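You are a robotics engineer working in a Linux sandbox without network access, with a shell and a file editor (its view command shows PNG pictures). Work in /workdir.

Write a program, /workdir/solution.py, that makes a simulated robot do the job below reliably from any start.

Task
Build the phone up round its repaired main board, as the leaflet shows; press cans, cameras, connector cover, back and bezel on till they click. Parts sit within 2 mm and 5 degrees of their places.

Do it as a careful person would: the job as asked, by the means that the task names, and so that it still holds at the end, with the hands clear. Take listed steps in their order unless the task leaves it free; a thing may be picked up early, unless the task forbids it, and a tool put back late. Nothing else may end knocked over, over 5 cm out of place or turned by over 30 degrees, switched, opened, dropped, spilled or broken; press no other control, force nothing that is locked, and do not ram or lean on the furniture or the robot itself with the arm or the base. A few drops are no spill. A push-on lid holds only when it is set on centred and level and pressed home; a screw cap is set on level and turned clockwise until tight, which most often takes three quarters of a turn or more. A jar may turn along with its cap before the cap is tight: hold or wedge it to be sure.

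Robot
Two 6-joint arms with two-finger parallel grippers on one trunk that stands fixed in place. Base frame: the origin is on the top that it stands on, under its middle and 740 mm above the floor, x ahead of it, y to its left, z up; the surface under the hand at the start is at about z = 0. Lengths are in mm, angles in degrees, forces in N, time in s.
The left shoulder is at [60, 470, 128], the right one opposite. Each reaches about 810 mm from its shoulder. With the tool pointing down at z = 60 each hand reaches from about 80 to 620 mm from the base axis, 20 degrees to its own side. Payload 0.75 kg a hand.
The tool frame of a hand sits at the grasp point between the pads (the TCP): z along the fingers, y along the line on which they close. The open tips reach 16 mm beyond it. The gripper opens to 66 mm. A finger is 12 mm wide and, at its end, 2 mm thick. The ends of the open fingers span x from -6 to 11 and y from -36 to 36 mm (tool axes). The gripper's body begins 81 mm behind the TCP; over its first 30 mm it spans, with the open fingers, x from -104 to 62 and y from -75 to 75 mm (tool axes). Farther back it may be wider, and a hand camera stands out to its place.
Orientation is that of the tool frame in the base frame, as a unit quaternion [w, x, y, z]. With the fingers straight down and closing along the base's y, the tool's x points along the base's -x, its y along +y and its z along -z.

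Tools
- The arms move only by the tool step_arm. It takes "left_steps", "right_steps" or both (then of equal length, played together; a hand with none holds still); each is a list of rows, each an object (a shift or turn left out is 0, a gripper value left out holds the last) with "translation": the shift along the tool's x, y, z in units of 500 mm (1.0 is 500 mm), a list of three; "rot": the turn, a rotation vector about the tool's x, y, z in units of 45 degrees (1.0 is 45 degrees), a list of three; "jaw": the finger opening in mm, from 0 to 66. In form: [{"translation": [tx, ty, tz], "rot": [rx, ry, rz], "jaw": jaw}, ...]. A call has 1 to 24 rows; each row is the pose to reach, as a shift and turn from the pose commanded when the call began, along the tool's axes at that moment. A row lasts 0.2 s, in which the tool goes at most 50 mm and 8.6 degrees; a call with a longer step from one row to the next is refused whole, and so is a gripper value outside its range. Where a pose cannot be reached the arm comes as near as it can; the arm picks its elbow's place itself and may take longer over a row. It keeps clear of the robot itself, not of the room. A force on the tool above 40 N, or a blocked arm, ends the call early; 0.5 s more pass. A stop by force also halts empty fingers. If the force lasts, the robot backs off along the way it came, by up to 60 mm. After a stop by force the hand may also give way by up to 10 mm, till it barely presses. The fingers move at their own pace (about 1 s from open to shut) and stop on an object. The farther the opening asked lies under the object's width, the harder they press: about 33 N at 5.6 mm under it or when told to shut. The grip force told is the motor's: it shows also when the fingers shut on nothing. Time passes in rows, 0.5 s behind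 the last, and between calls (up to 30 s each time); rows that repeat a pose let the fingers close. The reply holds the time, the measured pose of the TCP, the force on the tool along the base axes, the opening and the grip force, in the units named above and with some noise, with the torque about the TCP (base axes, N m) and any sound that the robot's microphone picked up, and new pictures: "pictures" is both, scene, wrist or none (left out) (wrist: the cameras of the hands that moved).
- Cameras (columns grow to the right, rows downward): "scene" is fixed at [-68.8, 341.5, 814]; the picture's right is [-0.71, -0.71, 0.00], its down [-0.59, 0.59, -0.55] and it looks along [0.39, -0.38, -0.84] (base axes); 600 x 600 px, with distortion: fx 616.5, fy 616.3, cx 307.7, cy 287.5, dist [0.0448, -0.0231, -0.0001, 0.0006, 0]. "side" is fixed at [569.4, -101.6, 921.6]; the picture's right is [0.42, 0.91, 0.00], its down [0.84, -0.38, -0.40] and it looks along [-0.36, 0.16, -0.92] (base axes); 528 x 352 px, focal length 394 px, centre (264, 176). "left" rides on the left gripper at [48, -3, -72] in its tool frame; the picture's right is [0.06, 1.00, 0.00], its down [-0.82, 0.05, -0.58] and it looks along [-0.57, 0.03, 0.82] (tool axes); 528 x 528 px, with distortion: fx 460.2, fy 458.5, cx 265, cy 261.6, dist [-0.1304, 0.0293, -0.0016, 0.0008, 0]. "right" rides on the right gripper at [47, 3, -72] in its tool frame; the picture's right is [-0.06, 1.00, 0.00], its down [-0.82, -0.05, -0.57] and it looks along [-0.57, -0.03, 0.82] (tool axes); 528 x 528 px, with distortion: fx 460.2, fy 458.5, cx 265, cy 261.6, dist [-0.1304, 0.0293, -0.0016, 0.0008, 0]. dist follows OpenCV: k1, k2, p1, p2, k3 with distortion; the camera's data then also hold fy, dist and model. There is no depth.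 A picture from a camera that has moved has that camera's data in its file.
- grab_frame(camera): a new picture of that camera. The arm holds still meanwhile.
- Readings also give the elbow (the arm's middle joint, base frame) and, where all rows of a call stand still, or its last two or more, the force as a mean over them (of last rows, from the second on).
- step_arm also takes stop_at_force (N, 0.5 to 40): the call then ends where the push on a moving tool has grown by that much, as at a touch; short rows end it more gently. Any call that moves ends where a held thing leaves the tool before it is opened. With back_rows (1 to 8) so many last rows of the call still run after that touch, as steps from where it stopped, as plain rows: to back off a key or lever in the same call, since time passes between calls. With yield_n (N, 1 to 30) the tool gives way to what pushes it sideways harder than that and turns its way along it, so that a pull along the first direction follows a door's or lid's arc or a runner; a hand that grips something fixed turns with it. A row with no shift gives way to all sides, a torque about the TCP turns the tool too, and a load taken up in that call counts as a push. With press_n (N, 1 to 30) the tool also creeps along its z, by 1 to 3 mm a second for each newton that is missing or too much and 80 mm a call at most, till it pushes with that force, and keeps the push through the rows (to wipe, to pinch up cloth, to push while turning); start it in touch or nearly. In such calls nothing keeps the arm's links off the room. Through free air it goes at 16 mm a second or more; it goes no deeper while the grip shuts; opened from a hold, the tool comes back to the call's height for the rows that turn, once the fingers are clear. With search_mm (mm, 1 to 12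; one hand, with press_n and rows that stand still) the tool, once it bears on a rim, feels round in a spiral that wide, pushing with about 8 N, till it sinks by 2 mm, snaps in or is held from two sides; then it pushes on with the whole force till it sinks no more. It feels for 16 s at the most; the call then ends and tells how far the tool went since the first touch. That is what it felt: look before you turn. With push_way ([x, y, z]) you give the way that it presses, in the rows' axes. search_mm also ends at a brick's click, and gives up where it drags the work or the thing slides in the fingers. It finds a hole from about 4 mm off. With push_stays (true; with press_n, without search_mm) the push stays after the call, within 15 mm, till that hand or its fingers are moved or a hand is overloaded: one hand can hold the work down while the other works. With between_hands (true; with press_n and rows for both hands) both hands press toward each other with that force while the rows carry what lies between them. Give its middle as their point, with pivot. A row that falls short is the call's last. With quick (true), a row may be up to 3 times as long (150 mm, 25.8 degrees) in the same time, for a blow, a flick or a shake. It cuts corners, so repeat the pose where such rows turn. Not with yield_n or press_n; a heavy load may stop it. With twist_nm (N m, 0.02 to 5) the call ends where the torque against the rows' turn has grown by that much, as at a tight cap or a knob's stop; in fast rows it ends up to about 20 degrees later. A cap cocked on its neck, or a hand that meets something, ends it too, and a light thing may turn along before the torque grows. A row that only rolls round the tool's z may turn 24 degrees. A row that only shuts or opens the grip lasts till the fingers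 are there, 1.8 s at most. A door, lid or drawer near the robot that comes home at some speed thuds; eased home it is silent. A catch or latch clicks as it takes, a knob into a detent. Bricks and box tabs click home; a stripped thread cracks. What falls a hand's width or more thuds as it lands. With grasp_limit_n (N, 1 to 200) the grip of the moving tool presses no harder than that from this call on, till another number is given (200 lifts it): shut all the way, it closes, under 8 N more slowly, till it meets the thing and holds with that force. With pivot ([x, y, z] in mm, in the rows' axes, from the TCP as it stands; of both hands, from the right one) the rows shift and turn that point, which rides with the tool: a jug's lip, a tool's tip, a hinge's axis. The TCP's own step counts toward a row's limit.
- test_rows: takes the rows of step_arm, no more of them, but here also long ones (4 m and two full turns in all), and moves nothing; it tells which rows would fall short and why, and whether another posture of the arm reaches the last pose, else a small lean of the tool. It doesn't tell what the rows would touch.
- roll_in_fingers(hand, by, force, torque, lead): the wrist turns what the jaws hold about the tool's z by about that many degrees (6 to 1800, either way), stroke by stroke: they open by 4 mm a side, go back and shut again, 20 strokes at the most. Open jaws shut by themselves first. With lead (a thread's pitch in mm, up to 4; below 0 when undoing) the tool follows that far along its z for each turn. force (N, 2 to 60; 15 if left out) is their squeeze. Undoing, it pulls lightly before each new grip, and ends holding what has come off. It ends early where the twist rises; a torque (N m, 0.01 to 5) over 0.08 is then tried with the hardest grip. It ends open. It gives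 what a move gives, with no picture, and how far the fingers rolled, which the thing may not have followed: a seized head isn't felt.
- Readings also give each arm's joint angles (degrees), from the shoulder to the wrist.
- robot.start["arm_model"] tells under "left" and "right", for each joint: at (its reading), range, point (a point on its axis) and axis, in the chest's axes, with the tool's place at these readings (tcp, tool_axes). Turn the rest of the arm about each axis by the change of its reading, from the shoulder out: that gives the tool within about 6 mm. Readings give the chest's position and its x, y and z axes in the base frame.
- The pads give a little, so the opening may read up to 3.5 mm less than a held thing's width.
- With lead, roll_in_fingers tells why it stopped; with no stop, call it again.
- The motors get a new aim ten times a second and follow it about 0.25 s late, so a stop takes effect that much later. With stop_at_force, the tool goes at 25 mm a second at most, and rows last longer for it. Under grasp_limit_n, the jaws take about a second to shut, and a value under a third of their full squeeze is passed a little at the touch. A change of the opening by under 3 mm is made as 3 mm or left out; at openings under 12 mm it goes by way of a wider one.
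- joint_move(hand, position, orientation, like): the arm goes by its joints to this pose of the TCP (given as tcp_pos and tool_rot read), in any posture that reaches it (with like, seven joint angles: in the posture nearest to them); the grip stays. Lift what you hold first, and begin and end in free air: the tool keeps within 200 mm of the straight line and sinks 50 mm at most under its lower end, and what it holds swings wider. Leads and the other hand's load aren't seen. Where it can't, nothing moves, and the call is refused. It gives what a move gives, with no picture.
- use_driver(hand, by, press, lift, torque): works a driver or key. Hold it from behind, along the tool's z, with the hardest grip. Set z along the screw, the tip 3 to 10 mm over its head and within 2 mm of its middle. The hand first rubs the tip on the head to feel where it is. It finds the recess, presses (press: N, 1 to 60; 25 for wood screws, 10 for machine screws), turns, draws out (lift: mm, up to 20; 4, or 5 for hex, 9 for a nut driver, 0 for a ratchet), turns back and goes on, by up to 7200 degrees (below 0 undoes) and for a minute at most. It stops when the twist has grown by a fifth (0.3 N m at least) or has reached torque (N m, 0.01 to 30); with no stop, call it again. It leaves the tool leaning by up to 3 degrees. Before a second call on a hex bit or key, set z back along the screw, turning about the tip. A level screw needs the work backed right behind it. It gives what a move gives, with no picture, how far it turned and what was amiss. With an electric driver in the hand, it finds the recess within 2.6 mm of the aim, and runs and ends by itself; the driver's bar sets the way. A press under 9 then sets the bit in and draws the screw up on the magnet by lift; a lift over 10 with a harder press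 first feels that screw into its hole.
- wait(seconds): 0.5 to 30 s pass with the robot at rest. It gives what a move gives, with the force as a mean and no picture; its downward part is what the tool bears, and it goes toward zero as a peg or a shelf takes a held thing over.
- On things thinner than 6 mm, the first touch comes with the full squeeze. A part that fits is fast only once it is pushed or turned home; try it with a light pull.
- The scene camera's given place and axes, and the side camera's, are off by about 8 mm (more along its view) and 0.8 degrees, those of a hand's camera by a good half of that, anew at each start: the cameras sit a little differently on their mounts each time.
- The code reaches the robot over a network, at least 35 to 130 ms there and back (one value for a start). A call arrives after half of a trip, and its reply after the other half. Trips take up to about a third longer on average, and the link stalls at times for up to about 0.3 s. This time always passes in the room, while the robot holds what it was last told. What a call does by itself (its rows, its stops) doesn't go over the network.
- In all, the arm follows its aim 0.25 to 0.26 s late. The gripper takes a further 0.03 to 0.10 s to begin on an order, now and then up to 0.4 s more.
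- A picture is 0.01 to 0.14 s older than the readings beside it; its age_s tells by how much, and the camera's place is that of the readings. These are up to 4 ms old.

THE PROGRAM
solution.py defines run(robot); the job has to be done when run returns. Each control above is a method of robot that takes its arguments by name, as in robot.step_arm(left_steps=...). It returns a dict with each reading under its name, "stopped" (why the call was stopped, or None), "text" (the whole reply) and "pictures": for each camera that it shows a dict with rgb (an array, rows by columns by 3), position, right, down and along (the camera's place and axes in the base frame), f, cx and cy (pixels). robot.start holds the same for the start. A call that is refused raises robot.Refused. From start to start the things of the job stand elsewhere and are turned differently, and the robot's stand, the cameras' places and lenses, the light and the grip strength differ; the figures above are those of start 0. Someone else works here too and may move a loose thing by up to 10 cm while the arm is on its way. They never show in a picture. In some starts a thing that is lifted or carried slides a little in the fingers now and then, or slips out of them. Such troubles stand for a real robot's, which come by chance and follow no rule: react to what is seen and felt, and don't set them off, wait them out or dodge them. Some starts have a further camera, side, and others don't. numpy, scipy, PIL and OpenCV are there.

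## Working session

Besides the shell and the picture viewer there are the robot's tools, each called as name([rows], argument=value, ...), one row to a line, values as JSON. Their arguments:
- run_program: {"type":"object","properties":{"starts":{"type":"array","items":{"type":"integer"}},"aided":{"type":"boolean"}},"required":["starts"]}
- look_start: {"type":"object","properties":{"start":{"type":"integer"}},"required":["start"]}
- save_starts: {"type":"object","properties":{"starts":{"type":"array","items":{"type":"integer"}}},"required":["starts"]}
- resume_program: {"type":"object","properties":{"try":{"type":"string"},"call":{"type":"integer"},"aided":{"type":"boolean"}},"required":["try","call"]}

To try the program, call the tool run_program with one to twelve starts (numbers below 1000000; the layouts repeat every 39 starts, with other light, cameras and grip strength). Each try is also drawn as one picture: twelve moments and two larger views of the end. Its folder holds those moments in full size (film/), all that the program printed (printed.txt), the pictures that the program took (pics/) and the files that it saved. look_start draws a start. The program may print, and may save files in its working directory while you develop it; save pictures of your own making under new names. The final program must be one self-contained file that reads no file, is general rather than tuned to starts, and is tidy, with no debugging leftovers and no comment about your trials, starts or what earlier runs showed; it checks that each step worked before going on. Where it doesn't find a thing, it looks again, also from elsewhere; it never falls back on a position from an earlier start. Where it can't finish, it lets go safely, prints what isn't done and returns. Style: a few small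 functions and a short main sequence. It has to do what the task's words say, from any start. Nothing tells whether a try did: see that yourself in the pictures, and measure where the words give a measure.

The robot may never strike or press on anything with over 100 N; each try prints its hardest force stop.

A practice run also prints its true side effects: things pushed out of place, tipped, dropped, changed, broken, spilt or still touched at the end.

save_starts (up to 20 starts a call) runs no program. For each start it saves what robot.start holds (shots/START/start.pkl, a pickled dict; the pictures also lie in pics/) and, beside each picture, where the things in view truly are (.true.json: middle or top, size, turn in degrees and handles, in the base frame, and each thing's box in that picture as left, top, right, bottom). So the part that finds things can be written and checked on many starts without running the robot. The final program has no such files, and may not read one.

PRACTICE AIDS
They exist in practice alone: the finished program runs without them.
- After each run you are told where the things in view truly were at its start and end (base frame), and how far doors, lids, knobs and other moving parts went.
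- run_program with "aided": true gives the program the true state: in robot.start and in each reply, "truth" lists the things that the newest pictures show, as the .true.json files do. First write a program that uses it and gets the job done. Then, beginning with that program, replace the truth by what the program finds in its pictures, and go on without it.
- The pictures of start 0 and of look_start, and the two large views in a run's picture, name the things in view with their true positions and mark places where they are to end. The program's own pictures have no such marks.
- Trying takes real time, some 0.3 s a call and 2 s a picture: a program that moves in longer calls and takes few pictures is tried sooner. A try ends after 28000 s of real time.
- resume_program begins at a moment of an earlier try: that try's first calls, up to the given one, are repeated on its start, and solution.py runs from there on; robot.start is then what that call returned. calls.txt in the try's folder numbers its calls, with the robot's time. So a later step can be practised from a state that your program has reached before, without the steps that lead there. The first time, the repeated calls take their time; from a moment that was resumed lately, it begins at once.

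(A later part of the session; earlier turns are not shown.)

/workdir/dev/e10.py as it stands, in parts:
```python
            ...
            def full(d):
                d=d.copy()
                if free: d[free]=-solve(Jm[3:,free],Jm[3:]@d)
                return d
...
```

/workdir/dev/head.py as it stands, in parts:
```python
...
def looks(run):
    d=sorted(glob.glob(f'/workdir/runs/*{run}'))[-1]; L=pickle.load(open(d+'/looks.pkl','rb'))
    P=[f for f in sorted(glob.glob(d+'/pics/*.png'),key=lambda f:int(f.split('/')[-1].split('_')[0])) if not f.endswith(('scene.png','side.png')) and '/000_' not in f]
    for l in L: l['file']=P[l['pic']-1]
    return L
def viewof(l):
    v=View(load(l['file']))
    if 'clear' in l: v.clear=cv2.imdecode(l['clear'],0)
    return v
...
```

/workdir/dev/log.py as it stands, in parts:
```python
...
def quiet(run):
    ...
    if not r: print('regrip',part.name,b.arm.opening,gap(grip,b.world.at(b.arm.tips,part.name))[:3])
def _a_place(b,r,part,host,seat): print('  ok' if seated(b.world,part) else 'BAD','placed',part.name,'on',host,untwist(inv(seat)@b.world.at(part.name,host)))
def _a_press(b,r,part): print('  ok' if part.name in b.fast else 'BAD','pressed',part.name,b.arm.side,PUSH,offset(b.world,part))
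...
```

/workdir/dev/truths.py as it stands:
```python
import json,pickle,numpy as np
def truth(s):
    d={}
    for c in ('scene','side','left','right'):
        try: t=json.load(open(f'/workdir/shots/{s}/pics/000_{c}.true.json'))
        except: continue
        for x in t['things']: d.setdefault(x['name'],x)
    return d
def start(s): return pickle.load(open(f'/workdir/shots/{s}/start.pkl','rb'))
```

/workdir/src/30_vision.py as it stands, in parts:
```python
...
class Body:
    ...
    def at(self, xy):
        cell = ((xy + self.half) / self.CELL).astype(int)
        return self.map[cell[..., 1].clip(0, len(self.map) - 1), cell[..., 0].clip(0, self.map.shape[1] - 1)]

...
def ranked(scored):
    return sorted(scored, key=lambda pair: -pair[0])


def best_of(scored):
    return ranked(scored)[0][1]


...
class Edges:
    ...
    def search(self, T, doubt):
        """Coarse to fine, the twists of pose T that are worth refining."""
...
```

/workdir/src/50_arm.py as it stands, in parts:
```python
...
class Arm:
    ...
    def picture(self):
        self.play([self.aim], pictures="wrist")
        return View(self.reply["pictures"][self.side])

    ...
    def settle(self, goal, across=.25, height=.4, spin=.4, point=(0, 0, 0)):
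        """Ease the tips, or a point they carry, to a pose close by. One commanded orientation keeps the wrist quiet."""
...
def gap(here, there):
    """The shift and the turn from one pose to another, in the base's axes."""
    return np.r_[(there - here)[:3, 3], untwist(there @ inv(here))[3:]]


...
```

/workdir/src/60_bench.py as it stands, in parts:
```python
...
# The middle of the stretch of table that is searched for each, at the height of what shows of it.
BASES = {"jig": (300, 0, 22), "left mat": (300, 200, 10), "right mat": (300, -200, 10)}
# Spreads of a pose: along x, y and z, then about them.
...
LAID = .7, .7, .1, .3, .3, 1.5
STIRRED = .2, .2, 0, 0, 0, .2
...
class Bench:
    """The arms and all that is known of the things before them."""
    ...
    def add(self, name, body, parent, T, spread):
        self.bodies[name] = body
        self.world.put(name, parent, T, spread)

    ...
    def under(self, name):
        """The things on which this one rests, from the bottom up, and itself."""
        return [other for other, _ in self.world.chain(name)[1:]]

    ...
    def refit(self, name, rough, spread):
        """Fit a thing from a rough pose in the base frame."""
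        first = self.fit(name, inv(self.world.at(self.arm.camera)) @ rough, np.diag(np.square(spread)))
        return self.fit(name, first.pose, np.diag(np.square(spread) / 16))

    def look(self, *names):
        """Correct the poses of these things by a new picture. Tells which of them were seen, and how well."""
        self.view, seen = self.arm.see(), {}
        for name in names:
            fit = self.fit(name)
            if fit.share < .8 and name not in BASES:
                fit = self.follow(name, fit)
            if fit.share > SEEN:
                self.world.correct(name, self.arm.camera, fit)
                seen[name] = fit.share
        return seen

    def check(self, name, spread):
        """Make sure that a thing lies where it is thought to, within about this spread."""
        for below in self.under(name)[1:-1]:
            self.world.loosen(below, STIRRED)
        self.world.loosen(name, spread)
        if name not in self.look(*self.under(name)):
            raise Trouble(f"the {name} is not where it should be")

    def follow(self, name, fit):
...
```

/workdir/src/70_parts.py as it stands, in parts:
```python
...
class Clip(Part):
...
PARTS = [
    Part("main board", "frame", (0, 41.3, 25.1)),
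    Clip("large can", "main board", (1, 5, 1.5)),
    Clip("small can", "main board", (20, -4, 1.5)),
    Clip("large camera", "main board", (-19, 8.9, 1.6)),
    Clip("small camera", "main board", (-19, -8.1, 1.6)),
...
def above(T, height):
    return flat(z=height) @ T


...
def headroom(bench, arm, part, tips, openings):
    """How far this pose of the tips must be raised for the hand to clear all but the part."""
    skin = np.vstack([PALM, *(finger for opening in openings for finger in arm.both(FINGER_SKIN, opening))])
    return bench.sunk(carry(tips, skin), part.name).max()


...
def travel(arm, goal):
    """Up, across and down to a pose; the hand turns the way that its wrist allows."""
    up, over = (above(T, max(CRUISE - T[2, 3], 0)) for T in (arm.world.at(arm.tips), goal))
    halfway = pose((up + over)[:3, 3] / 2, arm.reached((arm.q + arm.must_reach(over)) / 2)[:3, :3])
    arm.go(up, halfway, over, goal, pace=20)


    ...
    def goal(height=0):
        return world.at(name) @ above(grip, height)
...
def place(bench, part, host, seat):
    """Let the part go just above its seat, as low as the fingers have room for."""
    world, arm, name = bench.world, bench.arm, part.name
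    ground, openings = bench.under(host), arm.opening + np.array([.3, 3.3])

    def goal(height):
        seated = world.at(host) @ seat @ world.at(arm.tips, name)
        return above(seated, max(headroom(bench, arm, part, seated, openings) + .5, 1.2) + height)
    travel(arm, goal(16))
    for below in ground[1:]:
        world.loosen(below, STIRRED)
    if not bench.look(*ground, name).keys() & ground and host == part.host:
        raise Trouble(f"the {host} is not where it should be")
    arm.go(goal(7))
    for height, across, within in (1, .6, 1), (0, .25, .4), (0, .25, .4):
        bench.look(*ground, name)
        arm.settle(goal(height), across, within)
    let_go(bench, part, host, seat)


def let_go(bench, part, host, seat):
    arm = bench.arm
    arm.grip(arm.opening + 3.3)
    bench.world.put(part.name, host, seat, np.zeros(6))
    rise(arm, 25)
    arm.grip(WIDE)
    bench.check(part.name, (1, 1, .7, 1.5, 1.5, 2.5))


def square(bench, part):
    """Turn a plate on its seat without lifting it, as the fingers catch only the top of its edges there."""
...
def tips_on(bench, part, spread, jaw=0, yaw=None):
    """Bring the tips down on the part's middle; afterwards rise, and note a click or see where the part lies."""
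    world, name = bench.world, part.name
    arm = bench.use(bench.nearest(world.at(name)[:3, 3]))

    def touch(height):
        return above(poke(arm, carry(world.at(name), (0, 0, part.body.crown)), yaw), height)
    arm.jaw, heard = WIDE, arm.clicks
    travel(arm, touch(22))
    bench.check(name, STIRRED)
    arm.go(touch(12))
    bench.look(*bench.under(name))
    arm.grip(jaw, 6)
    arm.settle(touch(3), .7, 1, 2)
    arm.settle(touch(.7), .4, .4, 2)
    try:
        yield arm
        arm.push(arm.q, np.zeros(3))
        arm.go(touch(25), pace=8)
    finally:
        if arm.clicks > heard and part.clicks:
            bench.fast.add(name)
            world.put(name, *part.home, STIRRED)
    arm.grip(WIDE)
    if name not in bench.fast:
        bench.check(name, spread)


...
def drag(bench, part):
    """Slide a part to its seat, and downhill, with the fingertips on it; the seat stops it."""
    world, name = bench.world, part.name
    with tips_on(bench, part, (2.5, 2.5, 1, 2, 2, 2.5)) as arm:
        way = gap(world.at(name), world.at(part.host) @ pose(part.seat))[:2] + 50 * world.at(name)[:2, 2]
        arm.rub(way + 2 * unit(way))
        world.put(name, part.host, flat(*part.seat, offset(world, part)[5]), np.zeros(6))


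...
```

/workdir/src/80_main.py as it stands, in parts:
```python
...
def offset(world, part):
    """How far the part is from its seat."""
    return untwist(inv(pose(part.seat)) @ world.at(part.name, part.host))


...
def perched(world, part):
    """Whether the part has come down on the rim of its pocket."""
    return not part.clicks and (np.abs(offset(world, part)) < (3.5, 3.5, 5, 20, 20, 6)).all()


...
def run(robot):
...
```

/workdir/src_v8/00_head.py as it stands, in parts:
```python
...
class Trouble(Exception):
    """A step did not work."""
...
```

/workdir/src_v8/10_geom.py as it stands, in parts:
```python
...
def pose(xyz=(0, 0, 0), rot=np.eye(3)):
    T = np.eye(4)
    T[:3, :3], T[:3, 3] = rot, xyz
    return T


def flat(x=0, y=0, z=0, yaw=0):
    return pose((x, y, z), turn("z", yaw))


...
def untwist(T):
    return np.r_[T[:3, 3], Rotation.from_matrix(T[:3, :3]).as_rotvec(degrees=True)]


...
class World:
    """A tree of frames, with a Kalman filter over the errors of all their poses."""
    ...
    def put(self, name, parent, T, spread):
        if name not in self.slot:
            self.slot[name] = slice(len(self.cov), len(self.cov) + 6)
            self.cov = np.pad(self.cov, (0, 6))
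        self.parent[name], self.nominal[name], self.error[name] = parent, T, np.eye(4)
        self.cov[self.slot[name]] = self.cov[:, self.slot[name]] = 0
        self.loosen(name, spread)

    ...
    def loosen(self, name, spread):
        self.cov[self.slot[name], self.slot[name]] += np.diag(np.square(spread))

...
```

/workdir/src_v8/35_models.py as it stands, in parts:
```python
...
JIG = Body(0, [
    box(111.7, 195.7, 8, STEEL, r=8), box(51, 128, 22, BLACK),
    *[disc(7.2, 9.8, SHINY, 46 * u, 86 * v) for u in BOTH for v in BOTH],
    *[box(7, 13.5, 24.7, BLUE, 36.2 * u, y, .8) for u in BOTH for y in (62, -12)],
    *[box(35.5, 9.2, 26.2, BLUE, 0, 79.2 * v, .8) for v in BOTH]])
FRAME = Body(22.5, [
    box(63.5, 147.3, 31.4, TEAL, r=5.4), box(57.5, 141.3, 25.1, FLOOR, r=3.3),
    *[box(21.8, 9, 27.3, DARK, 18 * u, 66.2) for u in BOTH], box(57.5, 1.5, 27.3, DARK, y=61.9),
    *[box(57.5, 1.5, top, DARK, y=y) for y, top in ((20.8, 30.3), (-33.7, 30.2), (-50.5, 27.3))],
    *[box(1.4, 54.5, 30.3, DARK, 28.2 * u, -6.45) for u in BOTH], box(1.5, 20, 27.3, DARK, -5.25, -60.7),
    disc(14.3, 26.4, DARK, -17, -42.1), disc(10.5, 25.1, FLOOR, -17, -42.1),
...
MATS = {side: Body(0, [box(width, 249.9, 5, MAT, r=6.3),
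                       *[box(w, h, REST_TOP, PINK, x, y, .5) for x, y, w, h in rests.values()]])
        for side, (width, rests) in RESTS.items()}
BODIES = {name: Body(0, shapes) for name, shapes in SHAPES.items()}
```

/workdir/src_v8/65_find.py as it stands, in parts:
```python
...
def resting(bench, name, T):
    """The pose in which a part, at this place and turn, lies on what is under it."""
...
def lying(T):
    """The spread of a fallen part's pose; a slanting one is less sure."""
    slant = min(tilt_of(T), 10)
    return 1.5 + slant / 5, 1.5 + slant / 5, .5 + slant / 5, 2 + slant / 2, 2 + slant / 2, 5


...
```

View /workdir/dev/m.png

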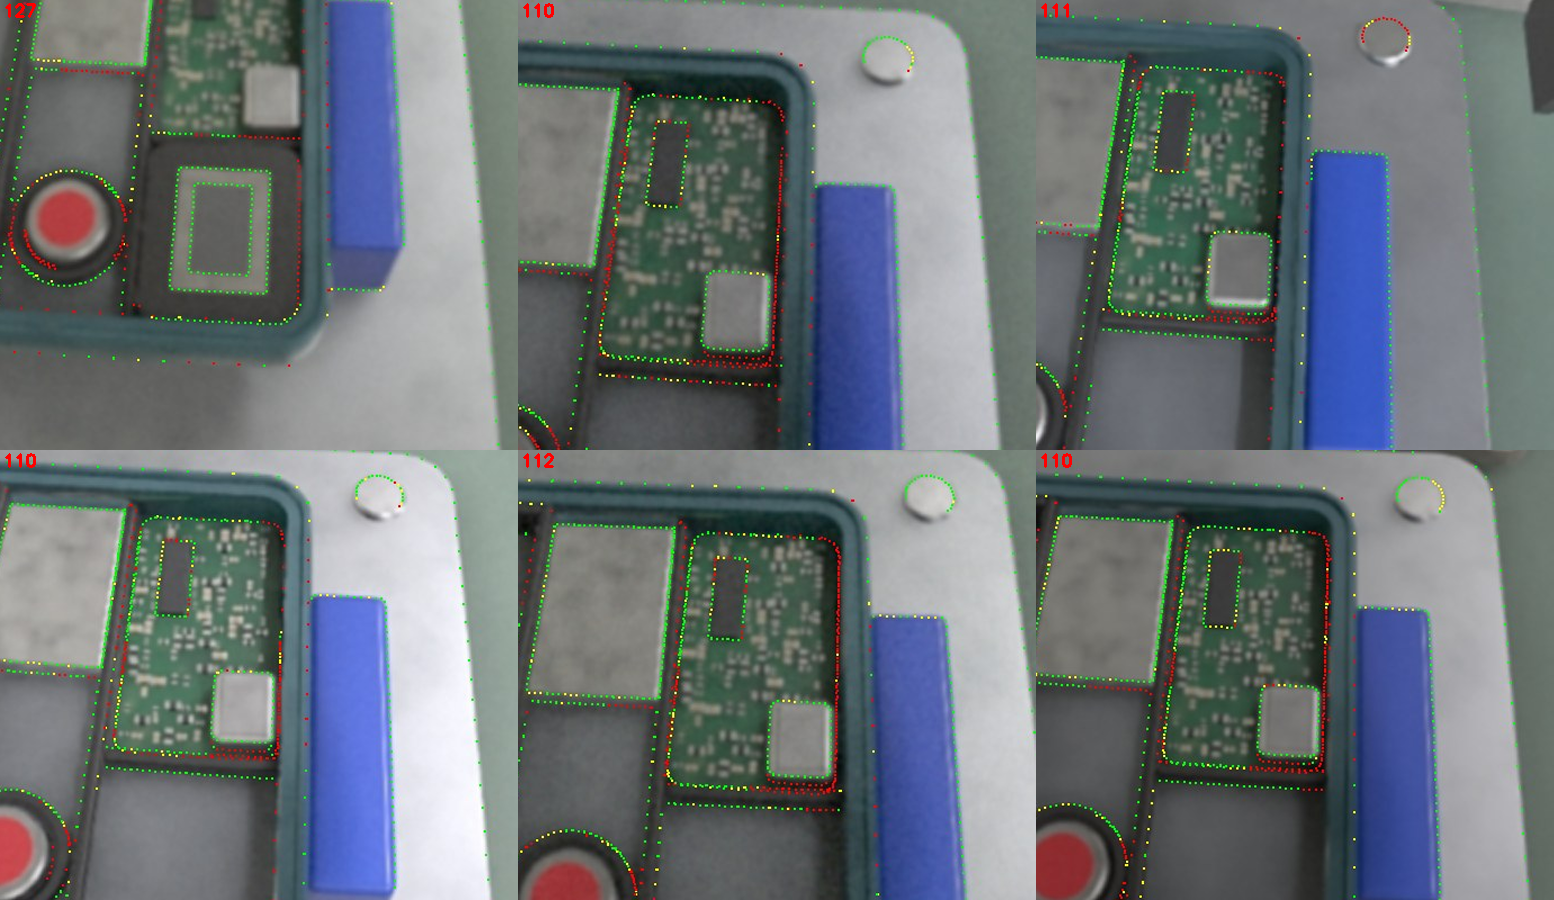

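```bash
cd /workdir/dev && cat > pr1.py <<'E'
from head import *
import re,types
def fake(l):
    b=Bench.__new__(Bench); b.world=World(); b.bodies={'jig':JIG,'frame':FRAME,'left mat':MATS['left'],'right mat':MATS['right'],**BODIES}
    C=l['camera']; b.world.put('cam',None,C,np.zeros(6))
    for n in b.bodies: b.world.put(n,None,C@l['scene'][n],np.zeros(6))
    b.arm=types.SimpleNamespace(camera='cam'); b.view=viewof(l); return b
P={p.name:p for p in PARTS}
for f in sorted(sum([glob.glob(f'/workdir/runs/{r}*/full.txt') for r in sys.argv[1:]],[])):
    txt=open(f).read().split('\n'); run=f.split('/')[-2]; L=looks(run); seen=set(); force={}
    for i,l in enumerate(txt):
        m=re.search(r'^force (.*) \[(.*)\]',l)
        if m: force[m[1]]=m[2]
        m=re.search(r'placed (.*) on frame \[(.*)\]',l)
        if m and m[1] not in seen and not P[m[1]].clicks:
            name=m[1]; seen.add(name); no=int([x for x in txt[i-3:i] if x.startswith('  v')][-1].split()[0][1:])
            k=[k for k in L if k['no']==no and k['name']==name][0]; b=fake(k); F=b.world.at('frame'); S=F@pose(P[name].seat); C=k['camera']
            fit=b.fit(name,inv(C)@S,np.diag(np.square((1,1,.7,1.5,1.5,2.5)))); o=untwist(inv(S)@C@fit.pose)
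            alts=[]
            for d in (1.6,0),(-1.6,0),(0,1.6),(0,-1.6):
                T=resting(b,name,S@flat(*d)); a=b.refit(name,T,lying(T)); alts.append((a.share,untwist(inv(S)@C@a.pose)))
            a=ranked(alts)[0]
            print(run[:3],run[9:],'%-15s'%name,'%-10s'%force.get(name,''),'%.2f'%fit.share,o.round(1),'| alt %.2f'%a[0],a[1].round(1),'***' if a[0]>fit.share+.08 else '')
E
time python3 pr1.py 057 052_start88 054_start86 054_start83 056_start98 056_start102 056_start93 2>&1 | cut -c1-170
```

```text
052 88 main board                 0.82 [ 0.  -0.1 -0.1 -0.  -0.1  0.1] | alt 0.82 [ 0.  -0.1 -0.1 -0.1 -0.2  0.1] 
052 88 coin motor                 0.91 [-0.3  0.1 -0.2 -0.1  0.4  0. ] | alt 0.92 [-0.3 -0.3 -0.3 -5.7  1.4 -0. ] 
052 88 earpiece                   0.55 [ 0.2 -0.1  0.  -0.1 -0.   0. ] | alt 0.93 [  0.2  -0.9   0.4 -25.9  -0.9  -0.9] ***
052 88 charging board             0.48 [ 0.2 -0.4 -0.2 -0.2  0.3  0.1] | alt 0.55 [  2.2  -0.6   2.   -2.7 -11.1  -0.5] 
052 88 loudspeaker                0.82 [-0.2  0.1 -0.2 -0.2 -0.1  0.1] | alt 0.83 [-1.  -0.8  1.6 -9.9  0.5 -0.2] 
052 88 battery                    0.88 [ 0.1 -0.1 -0.3  0.   0.5  0.2] | alt 0.89 [ 0.1 -0.1 -0.4  0.1  0.6  0.2] 
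054 83 main board                 0.82 [ 0.3 -0.  -0.  -0.1 -0.2  0. ] | alt 0.82 [ 0.3 -0.1 -0.1 -0.4 -0.2  0. ] 
054 83 coin motor                 0.89 [ 0.4 -0.2 -0.1 -0.2  0.   0. ] | alt 0.92 [ 0.5 -1.2  1.3 -5.6  0.4 -0.1] 
054 83 earpiece                   0.50 [-0.1 -0.   0.  -0.1 -0.3  0.6] | alt 0.91 [ -0.1  -0.7   0.2 -27.3  -0.4   1.7] ***
054 83 charging board             0.71 [-0.1 -0.2 -0.2 -0.1  0.3 -0.2] | alt 0.63 [ 0.3  0.  -0.9 -1.1 -0.8  0.1] 
054 83 loudspeaker                0.82 [-0.2 -0.2 -0.2 -0.3  0.1  0.1] | alt 0.95 [ 0.2 -0.2 -0.9 -1.1 -0.4 -0.1] ***
054 83 battery                    0.86 [-0.3 -0.2 -0.4  0.2  0.7 -0. ] | alt 0.87 [-0.3 -0.2 -0.5  0.2  0.8 -0. ] 
054 86 main board                 0.82 [-0.3  0.2 -0.1  0.1 -0.2  0.2] | alt 0.83 [-0.4  0.2  0.  -0.2 -0.2  0.2] 
054 86 coin motor                 0.89 [ 0.3 -0.2 -0.1 -0.2 -0.   0. ] | alt 0.92 [ 0.3 -1.2  1.3 -6.4  1.2 -0.2] 
054 86 earpiece                   0.56 [-0.5 -0.  -0.  -0.1  0.  -0.5] | alt 0.89 [ -0.5  -1.    0.1 -28.3  -0.2  -0.2] ***
054 86 charging board             0.63 [-0.2 -0.  -0.  -0.1 -0.1 -0.1] | alt 0.66 [-0.7 -0.1  0.9 -1.8 -0.7  0.1] 
054 86 loudspeaker                0.82 [-0.4  0.1 -0.4 -0.1  0.5  0. ] | alt 0.88 [-1.1 -0.6  1.3 -7.2  1.  -0. ] 
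054 86 battery                    0.85 [-0.4 -0.2 -0.1  0.1  0.7  0.9] | alt 0.86 [-0.5 -0.2 -0.3  0.4  1.   0.8] 
056 102 main board                 0.67 [0.5 0.3 0.3 1.1 0.1 0.2] | alt 0.78 [ 0.3  0.3  0.7  4.  -0.8  0.2] ***
056 102 coin motor                 0.92 [ 0.2 -0.1 -0.2 -0.4 -0.   0. ] | alt 0.94 [ 0.3 -0.5  0.2 -5.7 -0.8  0. ] 
056 102 earpiece                   0.93 [-0.  -0.1 -0.1 -0.6 -0.2  1.4] | alt 0.94 [-0.1 -1.2  1.2 -2.5  1.   2.8] 
056 102 charging board             0.49 [ 0.5 -0.1 -0.1 -0.2  0.2 -1. ] | alt 0.57 [-0.5 -0.2  0.7 -2.9  5.8 -0.4] 
056 102 loudspeaker                0.81 [-0.4  0.  -0.3 -0.2  0.2  0.1] | alt 0.86 [-0.9 -0.6  1.4 -7.7  0.4 -0.1] 
056 102 battery                    0.84 [ 0.   0.1 -0.   0.1  0.4  0.1] | alt 0.86 [ 0.1  0.1 -0.1 -0.4  0.7  0.2] 
056 102 coil plate                 0.81 [ 0.3  0.5  0.  -0.1  0.3  1.1] | alt 0.88 [ 0.3  0.5  0.1  0.   0.1 -1. ] 
056 93 main board                 0.86 [ 0.   0.5 -0.   0.  -0.2 -0.1] | alt 0.85 [ 0.   0.5 -0.   0.1 -0.2 -0.1] 
056 93 coin motor                 0.86 [ 0.2 -0.4 -0.1 -0.1  0.   0. ] | alt 0.90 [ 0.2 -1.4  1.3 -6.2  1.2 -0.2] 
056 93 earpiece                   0.95 [ 0.3 -0.5 -0.1 -0.1  0.2  0.1] | alt 0.95 [ 0.2 -0.8  0.2 -0.6  2.9  2. ] 
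056 93 charging board             0.67 [-0.2 -0.3  0.   0.1 -0.4 -0.2] | alt 0.86 [-0.4 -0.2 -1.  -1.   2.   0.6] ***
056 93 loudspeaker                0.81 [-0.2 -0.1 -0.1 -0.1 -0.1 -0.3] | alt 0.82 [-0.5 -0.6  0.6 -5.   0.1 -0.6] 
056 93 battery                    0.89 [-0.2 -0.  -0.2 -0.1  0.7  0. ] | alt 0.89 [-0.2 -0.  -0.2 -0.   0.9  0. ] 
056 93 coil plate                 0.81 [-0.  -0.1  0.2  0.1  0.4 -0.6] | alt 0.84 [ 0.2 -0.1  0.8  0.  -0.2  1. ] 
056 98 main board                 0.68 [ 0.7  0.2  0.6  1.  -0.4  0.1] | alt 0.82 [ 0.4  0.3  1.2  4.2 -0.2  0.2] ***
057 102 main board       1.2 -1.2  0.80 [ 0.4  0.1 -0.2 -0.2  0.  -0.3] | alt 0.80 [ 0.3  0.1 -0.1 -0.6  0.2 -0.3] 
057 102 coin motor      -1.7  0.   0.93 [-0.  -0.1 -0.2 -0.4 -0.   0. ] | alt 0.95 [ 0.  -0.6  0.4 -5.  -0.5 -0. ] 
057 102 earpiece        -1.2  1.2  0.89 [ 0.4  0.2  0.  -0.7 -0.3  1. ] | alt 0.91 [ 0.4 -0.7  1.  -3.1  1.3  2.9] 
057 102 charging board  1.7 0.     0.54 [ 1.6  0.1  0.2  0.1  0.1 -0.3] | alt 0.74 [  1.8   0.2   2.9   0.3 -14.8   0.4] ***
057 102 loudspeaker     1.7 0.     0.55 [0.7 0.4 0.3 0.  0.1 0.4] | alt 0.83 [  0.3  -0.6   3.9 -10.7  -6.1  -0.5] ***
057 102 battery         1.7 0.     0.72 [ 0.7  0.6 -0.4 -0.7 -2.1  0.6] | alt 0.88 [ 1.3 -0.   2.4 -0.3 -7.   0. ] ***
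057 103 main board      1.7 0.     0.47 [ 1.5 -0.1  0.5 -0.1  0.3 -0.3] | alt 0.81 [ 1.6 -0.   3.  -0.6 -6.1 -0.2] ***
057 103 coin motor      -1.2 -1.2  0.65 [-0.7 -0.7 -0.1 -0.   0.  -0. ] | alt 0.87 [-1.2 -1.   0.1 -7.8 10.4  0.6] ***
057 103 earpiece        0.  1.7    0.42 [-0.2  0.1  0.1  0.1 -0.   0.3] | alt 0.69 [-0.5  3.2  1.1  4.4 -5.7 -3.7] ***
057 71 main board      -0.  -1.7  0.52 [ 0.8 -2.   0.2 -0.4  0.1  0.4] | alt 0.87 [ 0.  -2.2  2.6 -9.2 -0.7 -0.2] ***
057 71 coin motor      -1.2  1.2  0.87 [ 0.3 -0.2 -0.1 -0.3  0.1 -0. ] | alt 0.90 [ 0.3 -1.2  1.4 -6.1  0.5 -0. ] 
057 71 earpiece         1.2 -1.2  0.69 [ 0.1 -0.2 -0.1 -0.1 -0.1  0.1] | alt 0.93 [  0.3  -1.3   0.4 -26.6  -0.9  -0. ] ***
057 71 charging board  1.7 0.     0.57 [ 1.5  0.2  0.4  0.2 -0.2  1. ] | alt 0.74 [  1.9   0.3   2.3  -1.  -13.6   1.7] ***
057 71 loudspeaker     -1.2 -1.2  0.77 [-0.4  0.5 -0.4 -0.1  0.5 -0.4] | alt 0.82 [ -1.2  -0.6   1.8 -11.5   1.1  -0.3] 
057 71 battery         0.  1.7    0.60 [-0.5  1.5  1.9  0.1  0.   0.3] | alt 0.95 [-0.1  1.4  3.1  6.4  0.4  0.3] ***
057 75 main board       1.2 -1.2  0.45 [ 1.6 -1.5  0.4 -0.3  0.1  0.4] | alt 0.83 [ 0.9 -1.7  2.3 -8.8 -0.2  0.1] ***
057 75 coin motor      1.7 0.     0.95 [-0.3 -0.2 -0.3 -0.5 -0.  -0. ] | alt 0.96 [-0.4 -0.8  0.4 -4.5  0.3 -0.1] 
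057 75 charging board  0.  1.7    0.54 [ 0.1  1.5 -0.7  0.1  0.8 -0.4] | alt 0.72 [ 1.2  1.5 -0.7  8.  -2.6 -0.1] ***
057 75 loudspeaker     -1.2 -1.2  0.74 [ 1.   0.2  1.1 -0.1 -1.6  2.3] | alt 0.78 [-0.5 -0.6  4.2 -9.1 -1.   2. ] 
057 83 main board       1.2 -1.2  0.46 [ 1.   0.5  0.6  0.1  0.5 -2.3] | alt 0.83 [ 0.7  0.5  3.7  4.1 -5.3 -2.1] ***
057 83 coin motor      1.7 0.     0.86 [ 0.1 -0.3 -0.1 -0.1 -0.   0. ] | alt 0.89 [ 0.1 -1.1  1.1 -6.   1.3 -0.2] 
057 83 earpiece        -1.2  1.2  0.94 [-0.6 -0.2 -0.1 -0.5  0.2 -1.1] | alt 0.94 [-0.4 -0.8  0.5 -1.7 -1.4 -2.7] 
057 83 charging board  -1.2  1.2  0.57 [0.5 0.8 0.2 0.4 0.2 0.5] | alt 0.67 [0.4 0.8 1.  8.2 0.2 1.2] ***
057 83 loudspeaker     -0.  -1.7  0.39 [-0.3  0.1 -0.1  0.  -0.1  0.1] | alt 0.71 [  0.1  -2.1   2.2 -20.1  -0.5   0. ] ***
057 86 main board       1.2 -1.2  0.49 [ 1.2  0.2  0.5  0.1  0.1 -1. ] | alt 0.84 [ 1.   0.1  3.  -0.4 -6.3 -1.2] ***
057 86 coin motor      1.2 1.2    0.63 [ 0.8  0.7  0.1 -0.1 -0.   0. ] | alt 0.90 [  1.6   0.6   0.6   0.6 -16.3  -0.1] ***
057 86 earpiece        0.  1.7    0.45 [-0.2 -1.7 -0.5  0.4  0.1 -0.1] | alt 0.66 [ -0.2  -5.2   0.5 -23.1   0.9   0.5] ***
057 86 charging board  1.2 1.2    0.68 [ 0.2 -0.6 -0.1  0.   0.6 -0.3] | alt 0.68 [ 0.1 -0.6  0.5 -1.3 -0.7 -0.5] 
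057 86 loudspeaker     -1.2 -1.2  0.54 [-0.3 -0.1  0.3  0.4 -0.2  0.4] | alt 0.87 [-0.6 -0.2  2.2 -0.  14.8  1.2] ***
057 86 battery         1.7 0.     0.70 [ 1.1  0.6  0.  -1.3 -1.   0.9] | alt 0.89 [ 1.9  0.   2.8  0.1 -5.4 -0.2] ***
057 88 main board      -1.2 -1.2  0.84 [-0.   0.1 -0.1  0.  -0.1 -0.7] | alt 0.83 [-0.   0.1 -0.1  0.  -0.1 -0.7] 
057 88 coin motor      -1.2  1.2  0.70 [-0.7  0.6  0.1 -0.   0.1 -0. ] | alt 0.93 [-1.5  0.5  0.8  2.1 16.2 -0.2] ***
057 88 earpiece         1.2 -1.2  0.65 [ 0.9  0.6  0.2 -0.2 -0.2  0.9] | alt 0.96 [  1.7  -0.3   1.5  -1.6 -11.8  -2.6] ***
057 88 charging board  -0.  -1.7  0.48 [0.9 0.2 0.1 0.1 0.8 0.3] | alt 0.70 [  1.1  -1.5   1.1 -15.6  -2.   -3.1] ***
057 88 loudspeaker     -1.2 -1.2  0.79 [-0.1 -0.2 -0.1 -0.1 -0.2  0.1] | alt 0.95 [ 0.1 -0.2 -0.4 -0.6 -0.6  0.1] ***
057 88 battery         -0.  -1.7  0.51 [-0.1 -2.2  1.   0.1  0.3  0.2] | alt 0.82 [ 0.1 -1.9  2.3 -6.9  1.   0.4] ***
057 98 main board      -1.2 -1.2  0.81 [ 0.4  0.1 -0.2 -0.1 -0.1 -1. ] | alt 0.81 [ 0.4  0.1 -0.1 -0.2 -0.3 -1. ] 
057 98 coin motor      1.7 0.     0.64 [ 1.2  0.1 -0.   0.  -0.   0. ] | alt 0.93 [  2.    0.2  -0.3  -4.  -20.3  -0.7] ***
057 98 earpiece        1.2 1.2    0.90 [-0.3  0.2  0.  -0.7 -0.1  1.2] | alt 0.94 [-0.4 -0.7  1.2 -3.   1.9  2.8] 
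057 98 charging board  0.  1.7    0.55 [ 0.4  1.6 -0.5 -0.1  0.1 -0.5] | alt 0.73 [ 0.6  1.6 -0.9  9.1 -2.1 -0. ] ***
057 98 loudspeaker     -1.2  1.2  0.89 [-0.1 -0.3 -0.  -0.  -0.3 -0.8] | alt 0.92 [ 0.2 -0.4 -0.5 -1.1 -0.8 -0.9] 
057 98 battery         -1.7  0.   0.88 [ 0.3  0.  -0.3 -0.2  0.5  0.1] | alt 0.87 [ 0.1  0.  -0.4 -0.3 -0.2  0.2] 
real	3m27.509s
user	3m17.613s
sys	0m9.017s
```

```bash
cd /workdir && python3 - <<'E'
def sub(p,a,b):
    s=open(p).read(); assert s.count(a)==1,(p,a,s.count(a)); open(p,'w').write(s.replace(a,b))
sub('src/60_bench.py','''    def look(self, *names):
        """Correct the poses of these things by a new picture. Tells which of them were seen, and how well."""
''','''    def look(self, *names, steady=None):
        """Correct the poses of these things by a new picture. Tells which of them were seen, and how well."""
''')
sub('src/60_bench.py','''            if fit.share < .8 and name not in BASES:''','''            if fit.share < .8 and name not in (*BASES, steady):''')
sub('src/60_bench.py','''    def check(self, name, spread):
        """Make sure that a thing lies where it is thought to, within about this spread."""
        for below in self.under(name)[1:-1]:
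            self.world.loosen(below, STIRRED)
        self.world.loosen(name, spread)
        if name not in self.look(*self.under(name)):
            raise Trouble(f"the {name} is not where it should be")
''','''    def check(self, name, spread, rivals=()):
        """Make sure that a thing lies where it is thought to, within about this spread, or else near a rival pose."""
        world, parent = self.world, self.world.parent[name]
        for below in self.under(name)[1:-1]:
            world.loosen(below, STIRRED)
        world.loosen(name, spread)
        share = self.look(*self.under(name)).get(name, 0)
        fits = [self.refit(name, T, lying(T)) for T in rivals]
        if better := [(fit.share, fit.pose) for fit in fits if fit.share > max(share + .1, .62)]:
            world.put(name, parent, world.at(self.arm.camera, parent) @ best_of(better), LAID)
        elif not share:
            raise Trouble(f"the {name} is not where it should be")
''')
sub('src/70_parts.py','''        return above(seated, max(headroom(bench, arm, part, seated, openings) + .5, 1.2) + height)
    travel(arm, goal(16))
    for below in ground[1:]:
        world.loosen(below, STIRRED)
    if not bench.look(*ground, name).keys() & ground and host == part.host:
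''','''        return above(seated, max(headroom(bench, arm, part, seated, openings) + .5, 1.2) + height)

    def look():
        return bench.look(*ground, name, steady="frame")  # in the part's shadow, a rib's two edges look alike
    travel(arm, goal(16))
    for below in ground[1:]:
        world.loosen(below, STIRRED)
    if not look().keys() & ground and host == part.host:
''')
sub('src/70_parts.py','''        bench.look(*ground, name)
        arm.settle(goal(height), across, within)''','''        look()
        arm.settle(goal(height), across, within)''')
sub('src/70_parts.py','''def let_go(bench, part, host, seat):''','''def tipped(bench, part):
    """The poses in which a part that belongs in a pocket may lie with a side up on its rim."""
    if part.clicks or bench.world.parent[part.name] != part.host:
        return []
    seat = bench.world.at(part.host) @ pose(part.seat)
    return [resting(bench, part.name, seat @ flat(*way)) for way in product((-1.5, 0, 1.5), repeat=2)]


def let_go(bench, part, host, seat):''')
sub('src/70_parts.py','''    bench.check(part.name, (1, 1, .7, 1.5, 1.5, 2.5))''','''    bench.check(part.name, (1, 1, .7, 1.5, 1.5, 2.5), tipped(bench, part))''')
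sub('src/70_parts.py','''    if name not in bench.fast:
        bench.check(name, spread)
''','''    bench.check(name, spread, tipped(bench, part))
''')
sub('src/70_parts.py','''afterwards rise, and note a click or see where the part lies."""''','''afterwards rise, note a click, and see where the part lies."""''')
sub('src/70_parts.py','''        way = gap(world.at(name), world.at(part.host) @ pose(part.seat))[:2] + 50 * world.at(name)[:2, 2]
''','''        downhill = np.clip(50 * world.at(name)[:2, 2], -1.5, 1.5)
        way = gap(world.at(name), world.at(part.host) @ pose(part.seat))[:2] + downhill
''')
sub('src/80_main.py','(3.5, 3.5, 5, 20, 20, 6)','(3.5, 3.5, 5, 32, 32, 8)')
E
awk 'length>120' src/*.py
cat > dev/e39.py <<'E'
PARTS=[p for p in PARTS if not p.clicks and not p.slides and p.name!='coil plate']
_pl=place; _lg=let_go; MIS=set(); RNG=[None]
def let_go(b,part,host,seat): _lg(b,part,host,pose(part.seat) if host==part.host else seat)
def place(b,part,host,seat):
    if RNG[0] is None: RNG[0]=np.random.default_rng(int(b.robot.start['pictures']['scene']['rgb'].sum()))
    if part.name not in MIS and host==part.host:
        MIS.add(part.name); a=RNG[0].integers(0,8)*np.pi/4; d=RNG[0].uniform(1.2,1.6)*np.array([np.cos(a),np.sin(a)]); print('force',part.name,d,end='')
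        seat=flat(*d,1)@seat
    _pl(b,part,host,seat); print(' is',offset(b.world,part).round(1))
def _a_place(b,r,part,host,seat): print('  ok placed',part.name,'on',host,offset(b.world,part))
_dr=drag
def drag(b,part):
    _dr(b,part); print('  dragged to',offset(b.world,part).round(1))
run=quiet(run)
E
sed -i "s/^def _a_place(b,r,part,host,seat): print('  ok' if seated(b.world,part) else 'BAD','placed'/def _a_place(b,r,part,host,seat): print('  ok' if seated(b.world,part) or 'MIS' in globals() else 'BAD','placed'/" dev/log.py; sed -i '/^def _a_place/d' dev/e39.py; ./mk.sh e39
```

```text
built
```

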